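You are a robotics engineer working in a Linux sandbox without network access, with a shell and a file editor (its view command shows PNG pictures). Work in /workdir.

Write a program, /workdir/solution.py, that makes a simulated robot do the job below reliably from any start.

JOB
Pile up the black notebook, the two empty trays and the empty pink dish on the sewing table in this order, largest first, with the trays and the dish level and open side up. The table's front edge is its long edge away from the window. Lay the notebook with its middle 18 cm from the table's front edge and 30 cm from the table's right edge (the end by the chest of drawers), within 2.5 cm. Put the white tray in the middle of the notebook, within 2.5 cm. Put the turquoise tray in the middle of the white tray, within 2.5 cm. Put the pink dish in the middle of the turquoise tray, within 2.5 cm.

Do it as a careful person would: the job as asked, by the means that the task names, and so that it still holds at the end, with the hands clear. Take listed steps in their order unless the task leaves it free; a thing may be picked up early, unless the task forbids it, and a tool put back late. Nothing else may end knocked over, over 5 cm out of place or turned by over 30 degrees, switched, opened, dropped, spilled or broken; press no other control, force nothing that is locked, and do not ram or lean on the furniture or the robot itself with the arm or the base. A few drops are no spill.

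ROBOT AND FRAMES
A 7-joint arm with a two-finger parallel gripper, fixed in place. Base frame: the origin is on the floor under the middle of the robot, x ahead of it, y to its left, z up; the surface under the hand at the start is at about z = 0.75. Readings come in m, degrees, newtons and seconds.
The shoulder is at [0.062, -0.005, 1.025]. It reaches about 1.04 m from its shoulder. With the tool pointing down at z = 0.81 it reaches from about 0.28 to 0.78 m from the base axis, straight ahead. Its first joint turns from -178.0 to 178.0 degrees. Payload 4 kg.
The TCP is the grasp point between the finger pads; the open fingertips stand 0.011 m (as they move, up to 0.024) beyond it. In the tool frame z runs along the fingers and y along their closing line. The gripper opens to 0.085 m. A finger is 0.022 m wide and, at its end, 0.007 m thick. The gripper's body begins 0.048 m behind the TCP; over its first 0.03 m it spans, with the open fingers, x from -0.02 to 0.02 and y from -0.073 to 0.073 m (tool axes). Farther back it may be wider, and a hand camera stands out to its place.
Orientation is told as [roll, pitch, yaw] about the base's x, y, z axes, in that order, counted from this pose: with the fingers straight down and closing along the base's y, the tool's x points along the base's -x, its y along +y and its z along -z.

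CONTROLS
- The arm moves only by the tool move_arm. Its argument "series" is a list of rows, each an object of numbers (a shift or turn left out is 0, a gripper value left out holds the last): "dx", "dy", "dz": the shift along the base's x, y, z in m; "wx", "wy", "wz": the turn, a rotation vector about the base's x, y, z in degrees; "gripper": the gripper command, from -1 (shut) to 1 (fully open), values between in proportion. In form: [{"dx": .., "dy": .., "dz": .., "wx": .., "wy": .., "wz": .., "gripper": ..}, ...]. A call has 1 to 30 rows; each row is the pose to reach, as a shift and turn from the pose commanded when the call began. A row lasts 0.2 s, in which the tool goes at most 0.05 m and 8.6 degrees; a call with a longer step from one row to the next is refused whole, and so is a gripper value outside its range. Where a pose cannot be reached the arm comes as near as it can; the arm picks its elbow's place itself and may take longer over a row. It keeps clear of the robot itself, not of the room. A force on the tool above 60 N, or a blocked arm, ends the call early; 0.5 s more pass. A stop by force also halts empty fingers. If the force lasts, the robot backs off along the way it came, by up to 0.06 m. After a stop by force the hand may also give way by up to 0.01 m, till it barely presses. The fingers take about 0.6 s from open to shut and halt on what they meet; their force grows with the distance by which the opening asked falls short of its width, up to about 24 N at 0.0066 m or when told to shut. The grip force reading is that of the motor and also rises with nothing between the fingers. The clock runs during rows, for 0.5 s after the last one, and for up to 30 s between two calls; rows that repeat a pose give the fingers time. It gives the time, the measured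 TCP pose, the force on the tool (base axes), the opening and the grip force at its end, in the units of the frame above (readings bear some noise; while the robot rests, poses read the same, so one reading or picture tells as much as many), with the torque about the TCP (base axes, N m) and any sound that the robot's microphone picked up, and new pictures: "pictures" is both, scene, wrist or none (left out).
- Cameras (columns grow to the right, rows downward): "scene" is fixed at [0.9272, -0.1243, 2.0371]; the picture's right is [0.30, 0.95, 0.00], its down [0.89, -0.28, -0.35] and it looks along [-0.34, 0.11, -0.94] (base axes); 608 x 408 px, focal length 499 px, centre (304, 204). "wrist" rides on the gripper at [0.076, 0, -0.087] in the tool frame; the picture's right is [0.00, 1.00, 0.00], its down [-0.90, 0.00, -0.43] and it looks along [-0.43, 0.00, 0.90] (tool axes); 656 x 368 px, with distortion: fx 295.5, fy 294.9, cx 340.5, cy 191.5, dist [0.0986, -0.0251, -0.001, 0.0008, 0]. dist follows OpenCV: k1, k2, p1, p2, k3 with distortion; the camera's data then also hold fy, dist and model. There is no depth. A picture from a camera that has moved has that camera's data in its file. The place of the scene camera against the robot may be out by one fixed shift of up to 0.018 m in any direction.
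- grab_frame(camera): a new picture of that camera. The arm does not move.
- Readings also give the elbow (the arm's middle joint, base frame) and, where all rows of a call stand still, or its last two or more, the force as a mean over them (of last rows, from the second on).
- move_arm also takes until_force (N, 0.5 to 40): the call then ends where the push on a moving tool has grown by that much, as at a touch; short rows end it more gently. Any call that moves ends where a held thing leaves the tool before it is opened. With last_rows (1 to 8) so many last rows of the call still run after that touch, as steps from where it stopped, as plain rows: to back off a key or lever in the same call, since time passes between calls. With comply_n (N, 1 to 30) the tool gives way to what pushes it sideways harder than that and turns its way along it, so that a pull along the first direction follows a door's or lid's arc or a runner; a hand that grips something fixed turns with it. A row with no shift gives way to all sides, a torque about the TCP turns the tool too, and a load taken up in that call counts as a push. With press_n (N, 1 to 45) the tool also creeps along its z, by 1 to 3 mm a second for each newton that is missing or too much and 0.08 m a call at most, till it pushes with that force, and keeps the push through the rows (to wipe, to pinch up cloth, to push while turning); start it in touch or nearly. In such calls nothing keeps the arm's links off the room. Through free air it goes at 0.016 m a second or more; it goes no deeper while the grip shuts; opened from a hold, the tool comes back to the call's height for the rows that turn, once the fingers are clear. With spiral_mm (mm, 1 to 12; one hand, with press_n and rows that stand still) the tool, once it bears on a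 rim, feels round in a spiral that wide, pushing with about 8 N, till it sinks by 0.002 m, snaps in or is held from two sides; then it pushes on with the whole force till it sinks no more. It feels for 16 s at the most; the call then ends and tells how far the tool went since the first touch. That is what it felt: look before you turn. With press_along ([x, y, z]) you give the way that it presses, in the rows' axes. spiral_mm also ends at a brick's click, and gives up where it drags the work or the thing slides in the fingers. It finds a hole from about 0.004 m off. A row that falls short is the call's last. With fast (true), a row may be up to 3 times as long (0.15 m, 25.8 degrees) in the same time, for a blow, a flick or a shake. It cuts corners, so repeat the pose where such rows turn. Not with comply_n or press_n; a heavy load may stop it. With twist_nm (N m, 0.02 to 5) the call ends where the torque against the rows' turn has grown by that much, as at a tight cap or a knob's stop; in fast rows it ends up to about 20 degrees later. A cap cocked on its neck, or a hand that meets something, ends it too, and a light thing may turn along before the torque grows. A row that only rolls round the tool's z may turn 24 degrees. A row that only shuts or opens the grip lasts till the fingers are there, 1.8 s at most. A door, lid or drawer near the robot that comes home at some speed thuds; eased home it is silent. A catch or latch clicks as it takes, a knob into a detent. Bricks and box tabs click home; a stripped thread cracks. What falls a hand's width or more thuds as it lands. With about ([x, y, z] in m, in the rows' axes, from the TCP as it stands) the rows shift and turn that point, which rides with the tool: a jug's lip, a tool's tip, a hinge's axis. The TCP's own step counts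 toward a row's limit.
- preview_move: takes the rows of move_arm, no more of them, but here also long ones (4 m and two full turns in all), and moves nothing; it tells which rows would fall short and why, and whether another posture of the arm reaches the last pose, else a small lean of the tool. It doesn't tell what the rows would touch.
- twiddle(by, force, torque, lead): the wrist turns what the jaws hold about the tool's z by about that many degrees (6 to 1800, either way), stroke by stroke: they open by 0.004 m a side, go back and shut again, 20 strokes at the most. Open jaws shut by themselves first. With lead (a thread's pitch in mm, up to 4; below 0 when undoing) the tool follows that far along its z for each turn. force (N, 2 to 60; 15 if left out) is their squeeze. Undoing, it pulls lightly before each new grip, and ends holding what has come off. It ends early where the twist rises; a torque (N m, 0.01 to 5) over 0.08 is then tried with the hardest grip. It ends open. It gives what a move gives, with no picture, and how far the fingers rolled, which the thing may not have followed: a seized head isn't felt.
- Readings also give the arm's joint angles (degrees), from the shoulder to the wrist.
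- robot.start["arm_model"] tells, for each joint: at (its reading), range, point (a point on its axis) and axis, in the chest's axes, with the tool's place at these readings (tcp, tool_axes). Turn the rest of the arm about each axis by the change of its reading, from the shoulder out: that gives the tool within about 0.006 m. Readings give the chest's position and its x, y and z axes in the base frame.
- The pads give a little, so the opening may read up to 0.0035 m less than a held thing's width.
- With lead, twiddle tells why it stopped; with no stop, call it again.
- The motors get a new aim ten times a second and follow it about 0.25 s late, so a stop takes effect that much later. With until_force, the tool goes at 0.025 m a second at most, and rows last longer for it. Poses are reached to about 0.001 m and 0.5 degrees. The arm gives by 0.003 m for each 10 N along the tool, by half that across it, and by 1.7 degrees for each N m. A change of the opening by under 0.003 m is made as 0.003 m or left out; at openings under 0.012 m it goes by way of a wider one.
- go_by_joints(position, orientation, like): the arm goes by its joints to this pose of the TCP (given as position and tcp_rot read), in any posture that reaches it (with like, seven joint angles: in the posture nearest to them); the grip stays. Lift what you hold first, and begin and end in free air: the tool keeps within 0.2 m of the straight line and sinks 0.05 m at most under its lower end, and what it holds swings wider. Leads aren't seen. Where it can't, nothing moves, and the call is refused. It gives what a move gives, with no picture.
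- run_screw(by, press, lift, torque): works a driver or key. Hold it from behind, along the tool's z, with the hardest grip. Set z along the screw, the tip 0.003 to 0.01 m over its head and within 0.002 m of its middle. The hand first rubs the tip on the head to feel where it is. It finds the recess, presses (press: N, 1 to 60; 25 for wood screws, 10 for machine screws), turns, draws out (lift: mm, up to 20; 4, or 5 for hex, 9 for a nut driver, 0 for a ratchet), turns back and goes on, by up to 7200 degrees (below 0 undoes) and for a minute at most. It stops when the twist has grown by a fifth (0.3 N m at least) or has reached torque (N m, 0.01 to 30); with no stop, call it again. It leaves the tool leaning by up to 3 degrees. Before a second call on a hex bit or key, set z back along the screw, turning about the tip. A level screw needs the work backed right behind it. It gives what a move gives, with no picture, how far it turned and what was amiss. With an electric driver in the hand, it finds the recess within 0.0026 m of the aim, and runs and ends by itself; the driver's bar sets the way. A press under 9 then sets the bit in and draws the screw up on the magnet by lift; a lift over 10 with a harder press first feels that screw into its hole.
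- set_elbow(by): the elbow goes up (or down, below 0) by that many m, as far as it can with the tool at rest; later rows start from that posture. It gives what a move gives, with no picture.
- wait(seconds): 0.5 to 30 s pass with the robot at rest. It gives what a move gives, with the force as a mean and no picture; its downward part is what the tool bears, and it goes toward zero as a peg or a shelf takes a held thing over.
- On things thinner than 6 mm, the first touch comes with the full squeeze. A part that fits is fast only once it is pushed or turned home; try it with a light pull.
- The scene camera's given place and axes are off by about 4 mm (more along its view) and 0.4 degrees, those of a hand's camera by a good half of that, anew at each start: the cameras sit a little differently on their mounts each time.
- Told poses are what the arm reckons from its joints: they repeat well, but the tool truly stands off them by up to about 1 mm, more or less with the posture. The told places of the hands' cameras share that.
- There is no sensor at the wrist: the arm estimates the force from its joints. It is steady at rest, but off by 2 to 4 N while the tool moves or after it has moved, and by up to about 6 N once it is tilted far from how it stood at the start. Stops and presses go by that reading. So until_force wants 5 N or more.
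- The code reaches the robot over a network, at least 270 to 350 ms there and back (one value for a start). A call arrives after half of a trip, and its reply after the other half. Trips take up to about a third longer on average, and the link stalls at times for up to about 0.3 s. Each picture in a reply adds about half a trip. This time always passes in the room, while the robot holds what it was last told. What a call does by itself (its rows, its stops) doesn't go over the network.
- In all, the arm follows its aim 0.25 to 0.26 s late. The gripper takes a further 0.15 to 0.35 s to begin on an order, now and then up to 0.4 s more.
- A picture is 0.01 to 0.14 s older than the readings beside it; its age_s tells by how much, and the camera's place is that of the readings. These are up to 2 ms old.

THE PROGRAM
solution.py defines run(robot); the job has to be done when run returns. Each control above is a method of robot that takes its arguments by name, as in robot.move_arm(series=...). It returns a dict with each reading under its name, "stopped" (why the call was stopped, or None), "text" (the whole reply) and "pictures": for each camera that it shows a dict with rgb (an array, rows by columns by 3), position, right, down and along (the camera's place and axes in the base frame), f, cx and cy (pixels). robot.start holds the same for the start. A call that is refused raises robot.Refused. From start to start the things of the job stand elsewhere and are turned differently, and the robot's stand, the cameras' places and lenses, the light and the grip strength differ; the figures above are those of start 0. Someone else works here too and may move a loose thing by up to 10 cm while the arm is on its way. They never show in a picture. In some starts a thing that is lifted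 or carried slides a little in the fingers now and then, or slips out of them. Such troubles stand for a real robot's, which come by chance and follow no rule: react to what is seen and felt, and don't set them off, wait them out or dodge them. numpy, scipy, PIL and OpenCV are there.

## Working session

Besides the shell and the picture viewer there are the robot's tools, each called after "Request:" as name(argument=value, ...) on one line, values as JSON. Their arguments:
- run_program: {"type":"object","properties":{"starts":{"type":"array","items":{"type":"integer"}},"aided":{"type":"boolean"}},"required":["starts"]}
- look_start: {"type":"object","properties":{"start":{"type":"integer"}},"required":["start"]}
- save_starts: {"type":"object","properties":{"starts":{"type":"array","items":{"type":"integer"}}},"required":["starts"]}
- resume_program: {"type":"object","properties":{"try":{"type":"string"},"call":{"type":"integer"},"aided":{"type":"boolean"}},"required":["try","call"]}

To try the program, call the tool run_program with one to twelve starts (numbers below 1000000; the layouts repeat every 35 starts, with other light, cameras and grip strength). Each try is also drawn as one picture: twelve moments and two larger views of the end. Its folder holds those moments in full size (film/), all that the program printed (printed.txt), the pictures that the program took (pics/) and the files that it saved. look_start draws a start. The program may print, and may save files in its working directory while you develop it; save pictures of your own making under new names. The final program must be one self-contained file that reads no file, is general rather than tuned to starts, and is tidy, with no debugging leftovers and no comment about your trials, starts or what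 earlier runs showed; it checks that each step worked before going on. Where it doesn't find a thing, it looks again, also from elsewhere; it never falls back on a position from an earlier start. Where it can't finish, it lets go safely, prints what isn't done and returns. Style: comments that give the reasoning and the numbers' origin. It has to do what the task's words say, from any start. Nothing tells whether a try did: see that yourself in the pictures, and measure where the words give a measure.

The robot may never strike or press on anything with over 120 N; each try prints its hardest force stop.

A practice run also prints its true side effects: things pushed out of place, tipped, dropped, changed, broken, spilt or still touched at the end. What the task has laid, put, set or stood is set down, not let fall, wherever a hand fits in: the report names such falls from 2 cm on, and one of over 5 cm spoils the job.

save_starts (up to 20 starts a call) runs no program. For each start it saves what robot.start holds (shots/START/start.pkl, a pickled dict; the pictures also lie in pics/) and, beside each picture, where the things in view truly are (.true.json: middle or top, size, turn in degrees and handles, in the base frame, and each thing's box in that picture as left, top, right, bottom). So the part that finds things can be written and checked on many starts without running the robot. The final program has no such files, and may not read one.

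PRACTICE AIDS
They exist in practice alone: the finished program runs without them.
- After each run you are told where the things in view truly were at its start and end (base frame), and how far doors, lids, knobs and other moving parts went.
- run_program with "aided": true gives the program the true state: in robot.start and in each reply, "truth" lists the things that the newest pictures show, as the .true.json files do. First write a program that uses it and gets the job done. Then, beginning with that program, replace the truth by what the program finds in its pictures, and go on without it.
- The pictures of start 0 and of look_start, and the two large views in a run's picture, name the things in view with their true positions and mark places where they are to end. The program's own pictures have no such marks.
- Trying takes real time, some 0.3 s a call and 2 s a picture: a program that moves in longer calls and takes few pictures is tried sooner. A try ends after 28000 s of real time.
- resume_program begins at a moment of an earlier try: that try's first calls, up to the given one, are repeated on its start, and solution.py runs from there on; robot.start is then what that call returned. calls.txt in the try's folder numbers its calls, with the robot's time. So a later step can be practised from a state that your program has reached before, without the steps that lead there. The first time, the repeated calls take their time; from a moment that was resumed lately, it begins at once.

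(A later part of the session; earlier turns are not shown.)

```bash
cd /workdir && sed -n 330,760p solution.py
```

```text
    known = view.from_above(view.valid, grid, top)
    if thing is NOTEBOOK:  # the robot's stand beside the table is black too
        rays = np.dstack([grid, np.full(grid.shape[:2], top)]) - view.origin
        ground = view.origin + rays * (view.origin[2] - TABLE_Z) / (view.origin[2] - top)
        known *= table.inverse().apply(ground)[..., :2].min(axis=2) > 0.004
    colour = ramp(view.from_above(view.member[thing], grid, top), 0.4, 0.6) * known
    if colour.sum() * size ** 2 < 0.03 * thing.length * thing.width:
        return None
    span = size * round(np.hypot(thing.length, thing.width) / 2 / size + 7)
    patch = cells((-span, span + size / 2), (-span, span + size / 2), size)
    best, found = 0.45, None
    for yaw in range(0, 180, 6) if thing in PILE else [0]:
        depth = distance_to(thing, level_pose((0, 0), 0, yaw), patch)
        inner = (depth < -0.002) & (depth > -0.018) if thing in PILE else depth < -0.012
        score, enough = 0, True
        for band, sign in ((inner, 1), ((depth > 0.004) & (depth < 0.020), -1)):
            kernel = (band / band.sum()).astype(np.float32)
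            cover, hits = (cv2.filter2D(image, -1, kernel, borderType=cv2.BORDER_CONSTANT)
                           for image in (known, colour))
            # The constant makes a whole outline win over a part of one.
            score += sign * hits / (cover + 0.1)
            enough &= cover > 0.4
        score = np.where(enough, score, 0)
        at = np.unravel_index(score.argmax(), score.shape)
        if score[at] > best:
            best, found = score[at], level_pose(grid[at], z, yaw)
    return found


# Weights on red, green and blue for a signal that is higher on the thing than on all its
# neighbours. The coloured ones ignore brightness, so that a bright rim nearby doesn't
# draw their edges; the dish's also ignores the brown of the floor.
SIGNAL = {NOTEBOOK: np.array([-1, -1, -1]) / 3, WHITE: np.array([10, 1, -8]) / 3,
          TURQUOISE: np.array([-1.5, 1.5, 0]), PINK: np.array([1.5, -2.8, 1.3])}


def find_edges(view, thing, pose, reach):
    """Look for the thing's silhouette up to `reach` pixels from where the pose puts it.

    Returns the outline points that could show (in the thing's frame), their outward
    normals in the picture, the edges' pixel positions, and which of them were found.
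    """
    ring, outward = outline(thing)
    # A wall's silhouette is its top edge, or its foot where the camera sees its outside.
    # Both edges are rounded off, which puts them 2 to 3 mm inside the wall's height.
    foot = ring - outward * 0.001 + UP * 0.002
    rim = ring + UP * (thing.height - 0.003)
    pixels = view.project(pose.apply(rim))
    tangent = unit(np.roll(pixels, -1, axis=0) - np.roll(pixels, 1, axis=0))
    normals = tangent[:, ::-1] * [1, -1]
    normals *= np.sign(np.sum(normals * (pixels - pixels.mean(axis=0))))
    lower = np.sum((view.project(pose.apply(foot)) - pixels) * normals, axis=1) > 0
    points = np.where(lower[:, None], foot, rim)
    if thing is WHITE:  # beside an overexposed table, only the rim's inner edge shows
        washed = ~lower & (sample(view.glare, (pixels + 3 * normals)[None])[0] > 0.5)
        points = points - washed[:, None] * outward * 0.002
    pixels = view.project(pose.apply(points))

    # Profiles across the outline in half pixels. The edge is the steepest fall of the
    # thing's signal among the places that have its colour 2.5 pixels inside only.
    pad = 5
    steps = np.arange(-2 * reach - pad, 2 * reach + pad + 1) / 2
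    lines = pixels[:, None] + normals[:, None] * steps[:, None]
    valid = sample(view.valid, lines)
    member = sample(view.member[thing], lines)
    within = sample(view.near_white, lines) if thing is WHITE else member
    drop = (within[:, :-2 * pad] - member[:, 2 * pad:]) * valid[:, :-2 * pad] * valid[:, 2 * pad:]
    fall = -np.gradient(sample(view.rgb, lines) @ SIGNAL[thing], axis=1)[:, pad:-pad]
    # The notebook's own shadow is nearly as dark as it, so a small drop must do there.
    strength = fall * (ramp(drop, 0.05, 0.3) if thing is NOTEBOOK else ramp(drop, 0.25, 0.6))
    peak = strength.argmax(axis=1)
    window = np.abs(np.arange(strength.shape[1]) - peak[:, None]) <= 3
    weight = window * np.maximum(strength - 0.6 * strength.max(axis=1, keepdims=True), 0)
    shift = weight @ steps[pad:-pad] / (weight.sum(axis=1) + 1e-9)

    inside = sample(view.valid, (pixels - 2 * normals)[None])[0]
    show = (inside > 0.5) & (sample(view.valid, (pixels + 3 * normals)[None])[0] > 0.99)
    edges = pixels + normals * shift[:, None]
    return points[show], normals[show], edges[show], strength.max(axis=1)[show] > 1


class Fit(namedtuple("Fit", "pose seen match")):
    """A pose, the share of its outline that is in sight, and the share of that found there.

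    Deep shade can take a third of a true outline; a wrong pose fits two sides at best.
    """

    @property
    def score(self):
        return self.match if self.seen > 0.15 else 0.0

    @property
    def good(self):
        return self.score > (0.6 if self.seen > 0.35 else 0.8)  # a scrap can match by chance

    @property
    def sure(self):
        return self.score > 0.8


NO_FIT = Fit(None, 0.0, 0.0)

# How far a guess may be off: shifts along and turns about the thing's x, y and z.
STANDING = (0.01, 0.01, 0, 0, 0, 5)
ANY_HEIGHT = (0.01, 0.01, 0.01, 0, 0, 5)
ANY_POSE = (0.02, 0.02, 0.01, 5, 5, 10)
IN_HAND = (0.005, 0.005, 0.005, 4, 4, 3)


def fit_outline(view, thing, guess, spread, pivot=(0, 0, 0)):
    """The pose near the guess whose silhouette fits best, by robust Gauss-Newton steps.

    The turns are taken about `pivot`, a point in the thing's frame.
    """
    spread, pivot = np.array(spread, float), np.array(pivot, float)

    def posed(x):
        rot = turn(x[3:] * spread[3:])
        return guess @ Pose(x[:3] * spread[:3] + pivot - rot @ pivot, rot)

    def misses(x):
        return np.sum((view.project(posed(x).apply(points)) - edges) * normals, axis=1)

    x = np.zeros(6)
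    widest = 0.018 * view.focal[0] / np.linalg.norm(guess.pos - view.origin)  # 18 mm in pixels
    for reach in [r for r in (40, 40, 24, 24, 14, 14) if r < widest] + [8, 8, 5, 4, 4]:
        points, normals, edges, found = find_edges(view, thing, posed(x), reach)
        if found.sum() < 10:
            return Fit(guess, len(points) / len(outline(thing)[0]), 0.0)
        for scale in (reach / 2, reach / 3, reach / 4):
            miss = misses(x)
            jacobian = np.array([misses(x + d) - miss for d in 1e-3 * np.eye(6)]).T / 1e-3
            # Neighbouring points err alike, so twenty of them count as one of 0.4 pixels.
            weight = found / (1 + (miss / scale) ** 2) ** 2 / (20 * 0.4 ** 2)
            information = jacobian.T @ (jacobian * weight[:, None]) + np.eye(6)
            x = x - np.linalg.solve(information, jacobian.T @ (weight * miss) + x)
    return Fit(posed(x), len(points) / len(outline(thing)[0]),
               float(np.mean(found & (np.abs(misses(x)) < 2.5))))


def best_of(fits):
    """The best of these fits; they are tried only until one is sure."""
    best = NO_FIT
    for fit in fits:
        best = max(best, fit, key=lambda f: f.score)
        if best.sure:
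            break
    return best


# ------------------------------------------------------------------------------ the arm

SHOULDER = np.array([0.062, -0.005, 1.025])
OPEN = 0.085
# The last joint's stop lies near a yaw of 0. Between 70 and 250 degrees it is never met
# anywhere over this end of the table, and that half turn is all a symmetric gripper needs.
LOWEST_YAW = 70.0
CRUISE_Z = 0.85  # here the fingertips pass 2 cm over the finished pile


def tool_pose(position, yaw, lean=(0, 0, 0)):
    return Pose(np.array(position, float), turn(lean) @ turn(UP * yaw) @ TOOL_DOWN)


def yaw_and_lean(tool):
    lean = lean_of(-tool.rot[:, 2])
    return bearing((turn(lean).T @ tool.rot @ TOOL_DOWN)[:, 0]) % 360, lean


def drawn_back(tool, by):
    return tool.shifted(-by * tool.rot[:, 2])


def in_reach(tool):
    """The wrist, 0.31 m behind the TCP, gets 0.235 to 0.73 m from the shoulder."""
    return 0.25 < np.linalg.norm(drawn_back(tool, 0.31).pos - SHOULDER) < 0.705


def clear_of_machine(tool, table):
    """Tests balls round the gripper, the camera, the hand's neck and the wrist."""
    centres = table.inverse().apply(tool.apply(
        [(0, 0, -0.04), (0.076, 0, -0.1), (0, 0, -0.2), (0, 0, -0.31)]))
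    gaps = np.linalg.norm(centres - np.clip(centres, *MACHINE), axis=1)
    return bool(np.all(gaps > [0.085, 0.055, 0.07, 0.07]))


def path(start, goal, step=0.04, twist=7.0, pivot=(0, 0, 0)):
    """Tool poses up to the goal, between which a point of the tool's frame goes straight."""
    (yaw0, lean0), (yaw1, lean1) = yaw_and_lean(start), yaw_and_lean(goal)
    first, last = start.apply(pivot), goal.apply(pivot)
    angle = abs(yaw1 - yaw0) + np.linalg.norm(lean1 - lean0)
    count = int(np.ceil(max(np.linalg.norm(last - first) / step, angle / twist, 1)))
    poses = []
    for part in np.arange(1, count + 1) / count:
        tool = tool_pose(first + (last - first) * part, yaw0 + (yaw1 - yaw0) * part,
                         lean0 + (lean1 - lean0) * part)
        poses.append(tool.shifted(-tool.rot @ pivot))
    return poses


class Hand:
    """The robot's controls in terms of absolute poses."""

    def __init__(self, robot):
        self.robot = robot
        self.reading = robot.start

    @property
    def pose(self):
        rot = Rotation.from_euler("xyz", self.reading["tcp_rot"], degrees=True).as_matrix()
        return Pose(np.array(self.reading["position"], float), rot @ TOOL_DOWN)

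    @property
    def opening(self):
        return self.reading["gripper_width"]

    @property
    def pinching(self):
        """Shut empty fingers read 0, one wall 2.8 mm, the walls of two nested trays 5.5 mm."""
        return 0.001 < self.opening < 0.008

    @property
    def stopped(self):
        return bool(self.reading["stopped"])

    def row_to(self, pose):
        here = self.pose
        twist = Rotation.from_matrix(pose.rot @ here.rot.T).as_rotvec(degrees=True)
        return dict(zip(("dx", "dy", "dz", "wx", "wy", "wz"),
                        map(float, [*(pose.pos - here.pos), *twist])))

    def follow(self, poses, opening=None, **options):
        """Go through the poses; tells whether the hand got to the last without a stop."""
        for first in range(0, len(poses), 24):  # keeps a call's turn under 180 degrees
            rows = [self.row_to(pose) for pose in poses[first:first + 24]]
            if opening is not None:
                rows[0]["gripper"] = 2 * opening / OPEN - 1
            self.reading = self.robot.move_arm(series=rows, **options)
            rest = np.abs(list(self.row_to(poses[first + len(rows) - 1]).values()))
            if self.stopped or rest[:2].max() > 0.008 or rest[3:].max() > 3:
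                return False
        return True

    def go(self, goal, step=0.04, **options):
        return self.follow(path(self.pose, goal, step), **options)

    def grip(self, opening):
        self.reading = self.robot.move_arm(series=[{"gripper": 2 * opening / OPEN - 1}])

    def feel_down_to(self, z):
        """Lower the TCP till it touches; 6 N is safely over the force reading's error."""
        return not self.go(self.pose.at_height(z), step=0.003, until_force=6)

    def withdraw(self):
        """Come straight up out of whatever the fingers are in."""
        for _ in range(3):  # leaving a thing that was pressed on can count as a stop
            if self.pose.pos[2] > CRUISE_Z - 0.005:
                return
            self.go(drawn_back(self.pose, (CRUISE_Z - self.pose.pos[2]) / -self.pose.rot[2, 2]),
                    step=0.015)
        raise Unfinished("the hand can't rise")

    def unwind(self, position):
        """Take up a posture with the elbow up and the last joint far from its stop."""
        here = self.pose
        above = np.array([position[0], np.clip(here.pos[1], -0.3, 0.3), position[2]])
        self.go(Pose(above, here.rot))
        if self.stopped:
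            raise Unfinished("the hand can't rise")
        shoulder = bearing(position)
        self.reading = self.robot.go_by_joints(position=list(position), orientation=[0, 0, 90],
                                               like=[shoulder, 10, 0, 75, 0, 95, -90 - shoulder])

    def snapshot(self):
        return self.robot.grab_frame(camera="wrist")["pictures"]["wrist"], self.pose, self.opening


# -------------------------------------------------------------- where the things are now


class Scene:
    """What is known of the table and the things on it."""

    def __init__(self):
        self.table = None
        self.table_shots = []  # the snapshots that the table was found in
        self.poses = {}
        self.cast = None
        self.camera_error = np.zeros(3)  # the camera's true place less its told one, tool axes
        self.failed_nestings = 0

    @property
    def goal(self):
        return self.table.apply([*GOAL, 0])

    def view(self, snapshot):
        view = View(*snapshot, self.cast, self.camera_error)
        if self.table:  # the machine has a turquoise panel
            lattice = np.meshgrid(*np.linspace(*MACHINE, 8).T)
            view.hide(self.table.apply(np.reshape(lattice, (3, -1)).T))
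        return view

    def measure_table(self):
        self.table = find_table([self.view(shot) for shot in self.table_shots]) or self.table

    def others(self, thing):
        return [(other, pose) for other, pose in self.poses.items() if other is not thing]

    def inside_table(self, points):
        """How far the outermost of these points is from the front and the right edge."""
        return self.table.inverse().apply(points)[..., :2].min()

    def levels(self, thing, middle):
        """The heights at which the thing can stand level with its middle at this place."""
        for base in reversed(layers_under(thing)):
            pose = self.poses.get(base)
            if pose and distance_to(base, pose, middle) < 0:
                nests = (thing, base) == (TURQUOISE, WHITE)
                return [pose.pos[2] + rise for rise in [base.height] + nests * [FLOOR]]
        return [TABLE_Z]

    def measure(self, view, thing, guess):
        """Fit height and tilt too; if the thing stands level, use that for a better fit."""
        free = fit_outline(view, thing, guess, ANY_POSE)
        middle, yaw = free.pose.pos, free.pose.yaw
        heights = free.pose.apply(outline(thing)[0])[:, 2]
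        levels = self.levels(thing, middle)
        for z in levels:
            # Caught on a neighbour, one side of a tray would be 12 mm or more too high.
            if thing is NOTEBOOK or np.abs(heights - z).max() < 0.007:
                return fit_outline(view, thing, level_pose(middle, z, yaw), STANDING)
        # Where glare takes its rim, a tray seems up to 7 % smaller, so lower than it can
        # stand. It then belongs further up on the same line of sight.
        share = (view.origin[2] - min(levels)) / (view.origin[2] - middle[2])
        if 0.93 < share < 1:
            fit = fit_outline(view, thing, level_pose(middle, middle[2], yaw), STANDING)
            if fit.good:
                lift = (1 - share) * (view.origin - fit.pose.pos)
                return fit._replace(pose=fit.pose.shifted(lift))
        return free

    def discover(self, view, thing, guess=None):
        """Fit a thing afresh: near a guess, then on the table and at the pile's heights."""
        rises = (0.0,) if thing is NOTEBOOK else (0.0, 0.017, 0.033)
        guesses = chain([guess], (search(view, thing, self.table, TABLE_Z + r) for r in rises))
        return best_of(self.measure(view, thing, pose) for pose in guesses if pose)

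    def follow(self, view, thing):
        """Fit a thing where it was, or afresh if that place is in sight and it isn't there."""
        kept = fit_outline(view, thing, self.poses[thing], STANDING)
        if kept.sure or kept.seen < 0.25:
            return kept
        # A tilted pose can be bent to almost any part of an outline, so it doesn't count.
        fresh = self.discover(view, thing, self.poses[thing])
        return fresh if fresh.score > kept.score + 0.15 and fresh.pose.tilt < 0.01 else kept

    def spot(self, views, thing):
        """Take a missing thing's pose from the distant view that shows most of it."""
        if thing is CHALK:  # it only has to be kept clear of, so a rough place will do
            pose = next(filter(None, (search(v, thing, self.table, TABLE_Z) for v in views)), None)
            if pose:
                self.poses[thing] = pose
            return
        for other, pose in self.others(thing):
            if other in layers_over(thing):
                for view in views:
                    view.hide(body(other, pose))
        rough = [(view, search(view, thing, self.table, TABLE_Z)) for view in views]
        fits = [fit_outline(view, thing, pose, STANDING) for view, pose in rough if pose]
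        if not any(fit.good for fit in fits):
            fits = [self.discover(view, thing) for view in views]
        fits = [fit for fit in fits if fit.good]
        if fits:
            pose = max(fits, key=lambda fit: fit.seen * fit.match).pose
            # From afar its height is vague; it is on top of whatever layer lies there.
            self.poses[thing] = pose.at_height(self.levels(thing, pose.pos)[0])

    def update(self, view, disturbed=None, held=None):
        """Measure the things near the hand anew, from the top down; returns those seen."""
        seen = []
        # From a carrying hand's height, the white tray's wall hides a nested tray's foot.
        # That tray is then taken to stay as it is in the white one.
        seat = held is PINK and self.nested and self.poses[WHITE].inverse() @ self.poses[TURQUOISE]
        for thing, pose in sorted(self.others(held), key=lambda item: -item[1].pos[2]):
            distance = distance_to(thing, pose, view.tool.pos)
            if thing is disturbed:
                fit = self.discover(view, thing, pose)
            elif thing is CHALK or distance > 0.1 or seat and thing is TURQUOISE:
                fit = NO_FIT  # a slanting view from afar would only spoil what is known
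            else:
                fit = self.follow(view, thing)
            if fit.good:
                seen.append(thing)
                # Seen from one side, the notebook's shadow can pass for an edge 11 mm off.
                vague = thing is NOTEBOOK and (held or distance > 0)
                if not vague or apart(fit.pose.pos, pose.pos) > 0.015:
                    self.poses[thing] = fit.pose
            if fit.good or fit.seen < 0.25 and thing is not disturbed:
                view.hide(body(thing, self.poses[thing]))
        if seat:
            self.poses[TURQUOISE] = self.poses[WHITE] @ seat
        return seen

    @property
    def nested(self):
        """Whether the turquoise tray stands inside the white one."""
        if TURQUOISE not in self.poses or WHITE not in self.poses:
            return False
        place = self.poses[WHITE].inverse().apply(self.poses[TURQUOISE].pos)
        return apart(place, (0, 0)) < 0.012 and abs(place[2] - FLOOR) < 0.004

    def place_for(self, thing):
        """A tray's pose on the layer below it."""
        base = layers_under(thing)[-1]
        # The dish is wider than the turquoise tray, and is safest across it. The turquoise
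        # tray can stand across the white one in the same way, if it won't go in.
        if thing is PINK or thing is TURQUOISE and self.failed_nestings >= 3 and not self.nested:
            rise, angle = base.height, 90
        else:
            rise, angle = FLOOR if thing is TURQUOISE else base.height, 0
        return self.poses[base] @ level_pose((0, 0), rise, angle)

    def placed(self, thing):
        """Whether this layer is as the job wants it."""
        if any(layer not in self.poses for layer in (*layers_under(thing), thing)):
            return False
        pose = self.poses[thing]
        if thing is NOTEBOOK:  # while it is bare, sliding it closer costs next to nothing
            bare = all(distance_to(thing, pose, other.pos) > 0 for _, other in self.others(thing))
            return apart(pose.pos, self.goal) < (ALLOWED / 2 if bare else ALLOWED)
        # Turned by over 45 degrees, the dish could dip into the tray under it.
```

```bash
cd /workdir && sed -n 760,1260p solution.py
```

```text
        # Turned by over 45 degrees, the dish could dip into the tray under it.
        error = self.place_for(thing).inverse() @ pose
        return (error.tilt < 2 and abs(error.rot[0, 0]) > 0.7
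                and apart(error.pos, (0, 0)) < ALLOWED and abs(error.pos[2]) < 0.004)

    def lowest_wrong(self):
        return next((thing for thing in PILE if not self.placed(thing)), None)


# ----------------------------------------------------------------------------- planning

# The tool in the thing's frame, the thing in the tool's once it is held, and the opening.
Grasp = namedtuple("Grasp", "tool held opening")


def gap(thing, poses, other, other_pose):
    """The least distance, seen from above, of a thing at any of these poses from another."""
    points = body(other, other_pose)
    return min(distance_to(thing, pose, points).min() for pose in poses)


def finger_room(scene, thing, tool, opening):
    """The least sideways distance of the lowered fingers from the other things."""
    # A finger is 22 mm wide, and about 13 mm thick at the height of a neighbour's rim.
    tips = tool.apply([(x, side * (opening / 2 + y), fingertip(opening)) for side in (1, -1)
                       for x in (-0.011, 0, 0.011) for y in np.linspace(0, 0.013, 6)])
    room = np.inf
    for other, pose in scene.others(thing):
        lower = pose.inverse().apply(tips)[:, 2] < other.height + 0.001
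        distance = distance_to(other, pose, tips[lower])
        if other in PILE[1:]:  # a tray is hollow
            distance = np.abs(distance + WALL / 2) - WALL / 2
        room = min(room, distance.min(initial=np.inf))
    return room


def pinch(thing, pose, outward, offset, floor):
    """The tool that pinches the wall on this side, leaning no more than its reach needs.

    Returns the tool's pose, the held thing's pose in the tool, and the lean; or None.
    """
    along = np.cross(UP, outward)
    wall = outward * (np.array([thing.length, thing.width, 0]) - WALL) / 2 + along * offset
    sense = 1 if 0 <= bearing(pose.rot @ along) % 360 - LOWEST_YAW < 180 else -1
    upright = tool_pose((0, 0, 0), bearing(sense * along)).rot
    away = pose.rot.T @ unit(pose.apply(wall) * FLAT)
    for lean in sorted(range(-24, 40, 2), key=abs):  # above 0, the wrist leans to the robot
        # Leaning across the near wall, the pinch tips the far side up. At any other wall
        # that would force the tray into the table, so there the tool leans along the wall.
        across = lean > 0 and outward @ away < -0.6
        way = -outward if across else along * np.copysign(1, along @ away)
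        rot = turn(np.cross(way, UP) * lean) @ upright
        # The fingertips' lowest corner stays 1.5 mm over the floor.
        tip = wall + UP * (floor + 0.0015 + 0.011 * np.sin(np.radians(abs(lean))))
        tool = drawn_back(Pose(tip, rot), fingertip(0))
        if in_reach(pose @ tool):
            aligned = drawn_back(Pose(tip, upright if across else rot), fingertip(0))
            return tool, aligned.inverse(), abs(lean)
    return None


def choose_grasp(scene, thing, failed):
    """The best pinch. The costs count in degrees of lean; `failed` holds earlier misses."""
    pose, options = scene.poses[thing], []
    # With the turquoise tray inside, the white one is taken by the walls of both.
    floor = 2 * FLOOR if thing is WHITE and scene.nested else FLOOR
    for outward in np.array([(0, 1, 0), (0, -1, 0), (1, 0, 0), (-1, 0, 0)], float):
        for offset in (0, 0.02, -0.02):
            found = pinch(thing, pose, outward, offset, floor)
            if found is None:
                continue
            local, held, lean = found
            tool = pose @ local
            if not clear_of_machine(tool, scene.table):
                continue
            cost = lean + 200 * abs(offset) + 20 * sum(apart(tool.pos, p) < 0.03 for p in failed)
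            # A short wall gives the weight a longer lever, and at the turquoise tray's
            # ends the white tray has no room for a finger.
            cost += abs(outward[0]) * (60 if thing is TURQUOISE else 10)
            # A touch on a wall that overhangs the table could tip the thing off.
            cost += 40 * (scene.inside_table(tool.pos) < 0.01)
            # The high side of a tipped thing is the free one. And the near wall is no stretch.
            cost -= 60 * (pose.rot @ outward)[2]
            cost += 2 * (pose.rot @ outward @ tool.pos > 0)
            for opening, risk in ((0.02, 0), (0.03, 5), (0.012, 12)):
                cramp = np.clip(0.005 - finger_room(scene, thing, tool, opening), 0, 0.015)
                options.append((cost + risk + 5000 * cramp, Grasp(local, held, opening)))
    if not options:
        raise Unfinished(f"the {thing.name} is out of reach")
    return min(options, key=lambda option: option[0])[1]


def tool_for(pose, held, yaw):
    """The tool that holds a thing at this pose or half a turn from it, near the hand's yaw."""
    def cost(tool):
        tool_yaw = yaw_and_lean(tool)[0]
        return abs(tool_yaw - yaw) + 360 * (abs(tool_yaw - (LOWEST_YAW + 90)) > 100)

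    return min((pose @ level_pose((0, 0), 0, half) @ held.inverse() for half in (0, 180)), key=cost)


def free_spot(scene, thing, held, yaw):
    """A near pose on the table that is clear of everything, and of the notebook's way."""
    notebook = scene.poses[NOTEBOOK]
    obstacles = scene.others(thing) + [
        (NOTEBOOK, notebook.shifted(part * (scene.goal - notebook.pos))) for part in (0.5, 1)]
    options = []
    for point in cells((0.10, 0.56), (0.09, 0.36), 0.03).reshape(-1, 2):
        for angle in (0, 90):
            pose = scene.table @ level_pose(point, 0, angle)
            tool = tool_for(pose, held, yaw)
            if in_reach(tool) and clear_of_machine(tool, scene.table):
                room = min(scene.inside_table(body(thing, pose)) + 0.02,
                           *(gap(thing, [pose], *obstacle) for obstacle in obstacles))
                options.append((min(room, 0.035) - 0.02 * apart(pose.pos, scene.poses[thing].pos),
                                pose))
    merit, pose = max(options, key=lambda option: option[0], default=(-1, None))
    if merit < 0:
        raise Unfinished(f"there is no room to set the {thing.name} aside")
    return pose


def notebook_route(scene):
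    """Waypoints for the notebook's middle, and the poses that it passes on them.

    It goes straight, or along a lane that runs with the front edge; 3 cm of room are enough.
    """
    notebook = scene.poses[NOTEBOOK]
    start = scene.table.inverse().apply(notebook.pos)
    routes = [[GOAL]] + [[(x, start[1]), (x, GOAL[1]), GOAL] for x in np.arange(0.12, 0.2, 0.02)]
    options = []
    for route in routes:
        points = [notebook.pos] + [scene.table.apply([x, y, 0]) for x, y in route]
        swept = [Pose(point, notebook.rot) for a, b in zip(points, points[1:])
                 for point in np.linspace(a, b, 2 + int(apart(a, b) / 0.02))]
        room = sum(min(gap(NOTEBOOK, swept, *other), 0.03) for other in scene.others(NOTEBOOK))
        options.append((room - 0.01 * sum(map(apart, points, points[1:])), points[1:], swept))
    return max(options, key=lambda option: option[0])[1:]


# ------------------------------------------------------------------------------ the work


class Job:
    """Looks, slides and carries until the pile stands."""

    def __init__(self, robot):
        self.hand = Hand(robot)
        self.scene = Scene()
        self.seen = []  # the things that the last close look showed
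        self.failed_pinches = []

    def look(self):
        return self.scene.view(self.hand.snapshot())

    def travel(self, goal, opening):
        """Take the empty hand over the things and round the machine; True if it got there."""
        self.hand.withdraw()
        here, table = self.hand.pose, self.scene.table
        above = drawn_back(goal, max(CRUISE_Z - goal.pos[2], 0))
        poses = path(here, above)
        if table and not all(clear_of_machine(pose, table) for pose in poses):
            hub = tool_pose(self.scene.goal, 90).at_height(max(here.pos[2], above.pos[2]))
            poses = path(here, hub) + path(hub, above)
        arrived = self.hand.follow(poses + path(above, goal, 0.02), opening)
        if self.hand.stopped:
            raise Unfinished("the arm was stopped on its way")
        return arrived

    def survey(self, things):
        """Look over the table from above the machine's height, in up to three sweeps."""
        scene = self.scene
        for thing in things:
            scene.poses.pop(thing, None)
        # A picture covers 1 m across the table and 0.4 m along it.
        for x, y, z in ((0.42, -0.08, 1.17), (0.48, 0.02, 1.13), (0.34, -0.14, 1.19)):
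            snapshots = []
            for along in (0.28, 0, -0.28):
                tool = tool_pose((x, y + along, z), 90)
                self.travel(tool, OPEN)
                snapshots.append(self.hand.snapshot())
            if scene.table is None:
                scene.cast = white_balance(np.vstack([shot[0]["rgb"] for shot in snapshots]))
                scene.table_shots = snapshots
                scene.measure_table()
                if scene.table is None:
                    continue
            views = [scene.view(shot) for shot in snapshots]
            for thing in [thing for thing in things if thing not in scene.poses]:
                scene.spot(views, thing)
            if all(thing in scene.poses for thing in things):
                return
        if scene.table is None:
            raise Unfinished("the table's corner can't be found")
        for thing in things:
            if thing in PILE and thing not in scene.poses:
                raise Unfinished(f"the {thing.name} can't be found")

    def look_at(self, point, yaw=90):
        """A view from 0.18 m over a point, where a whole thing shows above the fingers."""
        inward = np.cross(unit(point * FLAT), UP)
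        tools = (drawn_back(tool_pose(point, yaw, inward * lean), 0.18) for lean in range(0, 50, 2))
        tool = next((tool for tool in tools if in_reach(tool)), None)
        if tool is None:
            raise Unfinished("a thing is out of reach")
        for _ in range(10):
            if clear_of_machine(tool, self.scene.table):
                break
            tool = tool.shifted(0.1 * (self.scene.goal - tool.pos) * FLAT)
        self.travel(tool, OPEN)
        return self.look()

    def locate(self, thing):
        """Measure a thing from close by, following it up if it isn't where it was."""
        for _ in range(4):
            expected = self.scene.poses[thing].pos
            self.seen = self.scene.update(self.look_at(expected), disturbed=thing)
            if thing not in self.seen:
                self.survey([thing])
            elif apart(self.scene.poses[thing].pos, expected) < 0.03:
                return
        raise Unfinished(f"the {thing.name} can't be made out")

    def calibrate(self):
        """Find how the camera sits on its mount, from a tray seen with the hand turned two ways.

        In each view the tray seems off its true place by the camera's error, turned with the
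        hand. Its true height is the table's; its true x and y are two more unknowns.
        """
        scene = self.scene
        for thing in (TURQUOISE, PINK, WHITE):
            pose, rows, values = scene.poses[thing], [], []
            for yaw in (180, 90):
                view = self.look_at(pose.pos, yaw)
                fit = fit_outline(view, thing, pose.at_height(TABLE_Z), ANY_HEIGHT)
                if fit.sure:
                    rows.append(np.hstack([view.tool.rot, -np.eye(3)[:, :2]]))
                    values.append(UP * TABLE_Z - fit.pose.pos)
            if len(rows) == 2:
                error = np.linalg.lstsq(np.vstack(rows), np.hstack(values), rcond=None)[0][:3]
                if np.linalg.norm(error) < 0.016:  # more than that, and the tray was moved
                    scene.camera_error = error
                    scene.measure_table()
                    return

    def blocker(self, thing):
        """The topmost tray that lies on the thing, or where the thing has to go."""
        scene, pose = self.scene, self.scene.poses[thing]
        needed = notebook_route(scene)[1] if thing is NOTEBOOK else [scene.place_for(thing)]
        # No finger fits beside the nested turquoise tray: it goes wherever the white one goes.
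        trays = [(other, place) for other, place in scene.others(thing)
                 if other in layers_over(thing) and not (other is TURQUOISE and scene.nested)]
        blockers = [other for other, place in trays
                    if gap(thing, needed, other, place) < 0.002
                    or gap(thing, [pose], other, place) < -0.002 and place.pos[2] > pose.pos[2]]
        return max(blockers, key=lambda other: scene.poses[other].pos[2], default=None)

    def slide_notebook(self):
        """Press two fingertips on the notebook and take it along to its place."""
        scene, hand = self.scene, self.hand
        # The fingers are 5 cm to each side of the TCP: both must bear over the table.
        middle = scene.table.inverse().apply(scene.poses[NOTEBOOK].pos)
        spot = scene.table.apply([np.clip(middle[0], 0.065, max(0.24, 0.74 - middle[1])),
                                  middle[1], 0])
        touch_z = TABLE_Z + NOTEBOOK.height + fingertip(OPEN)
        if not self.travel(tool_pose(spot, 90).at_height(touch_z + 0.015), OPEN):
            return
        if not hand.feel_down_to(touch_z - 0.007) or abs(hand.pose.pos[2] - touch_z) > 0.005:
            return
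        if NOTEBOOK not in scene.update(self.look()) or self.blocker(NOTEBOOK):
            return
        if apart(scene.poses[NOTEBOOK].pos, scene.table.apply(middle)) > 0.02:
            return

        # With 10 N the rubber pads hold the cover well, and the table lets it slide.
        hand.follow([hand.pose] * 2, press_n=10)
        # The last waypoint comes twice, to make up for what the notebook lags behind.
        for point in [*notebook_route(scene)[0], scene.goal]:
            shift = (point - scene.poses[NOTEBOOK].pos) * FLAT
            before = hand.pose.pos
            through = hand.go(hand.pose.shifted(shift), step=0.025, press_n=10)
            expected = scene.poses[NOTEBOOK].shifted((hand.pose.pos - before) * FLAT)
            scene.poses[NOTEBOOK] = expected
            if NOTEBOOK not in scene.update(self.look()) or not through:
                break
        self.locate(NOTEBOOK)

    def pick(self, thing):
        """Pinch the thing by a wall; returns its pose in the tool, or None after a miss."""
        scene, hand = self.scene, self.hand
        grasp = choose_grasp(scene, thing, self.failed_pinches)
        planned = scene.poses[thing] @ grasp.tool
        # A last look, 2 cm over the rim: it may have been moved in the meantime.
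        if (self.travel(drawn_back(planned, 0.035), grasp.opening)
                and thing in scene.update(self.look())):
            tool = scene.poses[thing] @ grasp.tool
            if apart(tool.pos, planned.pos) > 0.008:
                return None
            above = drawn_back(tool, 0.03)
            hand.follow(path(hand.pose, above) + [above] + path(above, tool, 0.005), until_force=8)
            short = (tool.pos - hand.pose.pos) @ tool.rot[:, 2]
            if short < 0.007:  # or else a finger has landed on a rim
                hand.grip(0)
                walls = round(hand.opening / WALL)
                if walls == (2 if thing is WHITE and scene.nested else 1):
                    return grasp.held.shifted(UP * short)
                hand.grip(grasp.opening)
        self.failed_pinches.append(planned.pos)
        return None

    def check_hold(self, thing, held):
        """The thing's pose in the tool as the camera sees it now, or None if it is lost."""
        if not self.hand.pinching:
            return None
        view = self.look()
        pads = held.inverse().apply([0, 0, fingertip(0) - 0.005])
        fit = fit_outline(view, thing, view.tool @ held, IN_HAND, pads)
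        if not fit.sure:
            # It may have slid along the wall. Such a guess must explain more of the outline,
            # since it could match well just by putting the far end out of the picture.
            for along in (0.012, -0.012, 0.024, -0.024):
                guess = view.tool @ held.shifted([along, 0, 0])
                other = fit_outline(view, thing, guess, IN_HAND, pads)
                if other.seen * other.match > fit.seen * fit.match + 0.04:
                    fit = other
        pose = fit.pose if fit.good else view.tool @ held
        self.scene.poses[thing] = pose
        view.hide(body(thing, pose))
        self.scene.update(view, held=thing)
        return view.tool.inverse() @ pose

    def carry(self, thing, held, spot, clearance, offset, tolerance):
        """Bring the held thing level over a spot (None: the pile), offset in the tool's axes.

        It passes only just over the other things, since it may slip out. Its seat in the
        fingers and the pile are measured anew after each leg. Returns that seat, or None.
        """
        scene, hand = self.scene, self.hand
        corrections = 0
        for _ in range(16):
            z = max(body(*other)[:, 2].max() for other in scene.others(thing)) + clearance
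            pose = (spot or scene.place_for(thing)).at_height(z)
            tool = tool_for(pose, held, yaw_and_lean(hand.pose)[0]) @ Pose(offset, np.eye(3))
            error = (body(thing, tool @ held) - body(thing, hand.pose @ held)) * [1, 1, 0.4]
            error = np.linalg.norm(error, axis=1).max()
            corrections += error < 0.01
            if error < tolerance or corrections > 3:
                return held
            lift = z - body(thing, hand.pose @ held)[:, 2].min()
            if lift > 0.006:
                poses = path(hand.pose, hand.pose.shifted(UP * lift), 0.01)
            else:  # gently, at 0.125 m and 25 degrees a second
                poses = path(hand.pose, tool, 0.025, 5.0, held.pos)[:7]
            hand.follow(poses)
            if hand.stopped and hand.pinching:
                raise Unfinished(f"the arm was stopped while it carried the {thing.name}")
            scene.poses[thing] = hand.pose @ held
            held = self.check_hold(thing, held)
            if held is None:
                return None
        raise Unfinished(f"the {thing.name} can't be brought to its place")

    def deliver(self, thing, held, aside):
        """Carry the held thing to the pile or aside and lower it; False if it slips out."""
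        scene, hand = self.scene, self.hand
        spot = None
        if not aside:
            # From 2 cm short of the pile the camera sees its far end past the held thing.
            held = self.carry(thing, held, None, 0.010, np.array([-0.02, 0, 0]), 0.008)
            aside = not all(map(scene.placed, layers_under(thing))) or self.blocker(thing)
        if held and aside:
            spot = free_spot(scene, thing, held, yaw_and_lean(hand.pose)[0])
            held = self.carry(thing, held, spot, 0.010, np.zeros(3), 0.008)
        if held is None:
            return False
        # Nested, the turquoise tray has 2 mm to spare at each end and 7 mm at each side.
        # It goes 4 mm toward the far side, which leaves room for the outer finger.
        nesting = thing is TURQUOISE and spot is None
        offset = nesting * np.array([0, np.copysign(0.004, held.pos[1]), 0])
        for _ in range(3):
            held = self.carry(thing, held, spot, 0.004, offset, 0.001 if nesting else 0.004)
            if held is None:
                return False
            hand.feel_down_to(hand.pose.pos[2] - (hand.pose @ held).pos[2] + TABLE_Z - 0.005)
            held = self.check_hold(thing, held)
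            if held is None:
                return False
            # Caught on a rim, a corner would be 14 mm too high.
            highest = scene.poses[thing].apply(outline(thing)[0])[:, 2].max()
            if highest < (spot or scene.place_for(thing)).pos[2] + 0.008:
                break
        return True

    def move(self, thing, aside=False):
        """Take a tray to its place in the pile or out of the way, and see how it ended up."""
        scene = self.scene
        held = self.pick(thing)
        if held is None:
            return
        loaded = thing is WHITE and scene.nested
        if loaded:
            del scene.poses[TURQUOISE]
        delivered = self.deliver(thing, held, aside)
        if not delivered:
            print(f"The {thing.name} slipped out of the fingers.")
            pose = scene.poses[thing]  # it has landed on the highest thing under it
            z = max(scene.levels(thing, point)[0] for point in body(thing, pose))
            scene.poses[thing] = level_pose(pose.pos, z, pose.yaw)
        if loaded:
            scene.poses[TURQUOISE] = scene.poses[WHITE].shifted(UP * FLOOR)
        self.hand.grip(0.012)  # any wider, and the outer finger would shove the tray below
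        self.locate(thing)
        if delivered and not aside and thing is TURQUOISE and not scene.placed(thing):
            scene.failed_nestings += 1

    def pile_up(self):
        """Mend the lowest wrong layer, again and again, until none is left."""
        scene = self.scene
        self.hand.unwind((0.42, -0.08, 1.17))
        self.survey(PILE + (CHALK,))
        self.calibrate()
        for _ in range(40):
            # The job is done when one picture shows all four, each as it should be.
            thing = scene.lowest_wrong() or next((t for t in PILE if t not in self.seen), None)
            if thing is None:
                return
            self.locate(thing)
            if scene.lowest_wrong() is not thing:
                continue
            blocker = self.blocker(thing)
            if blocker:
                self.locate(blocker)
                self.move(blocker, aside=True)
            elif thing is NOTEBOOK:
                self.slide_notebook()
            else:
                self.move(thing)
        raise Unfinished("too many attempts have failed")

    def let_go(self):
        """Set down whatever is held where it is, and take the hand clear."""
        if self.hand.pinching:
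            self.hand.feel_down_to(TABLE_Z + fingertip(0))
            self.hand.grip(0.012)
        self.hand.withdraw()


def run(robot):
    """Do the job; if that fails, say what is left and let go safely."""
    job = Job(robot)
    try:
        job.pile_up()
        print("The pile is done.")
    except Exception as trouble:  # whatever it was, the hand must not stay in the pile
        wrong = job.scene.lowest_wrong()
        left = ", ".join(t.name for t in PILE[PILE.index(wrong):]) if wrong else "the last check"
        print(f"Stopped, because {trouble}. Not done: {left}.")
        with suppress(Unfinished, robot.Refused):
            job.let_go()
```

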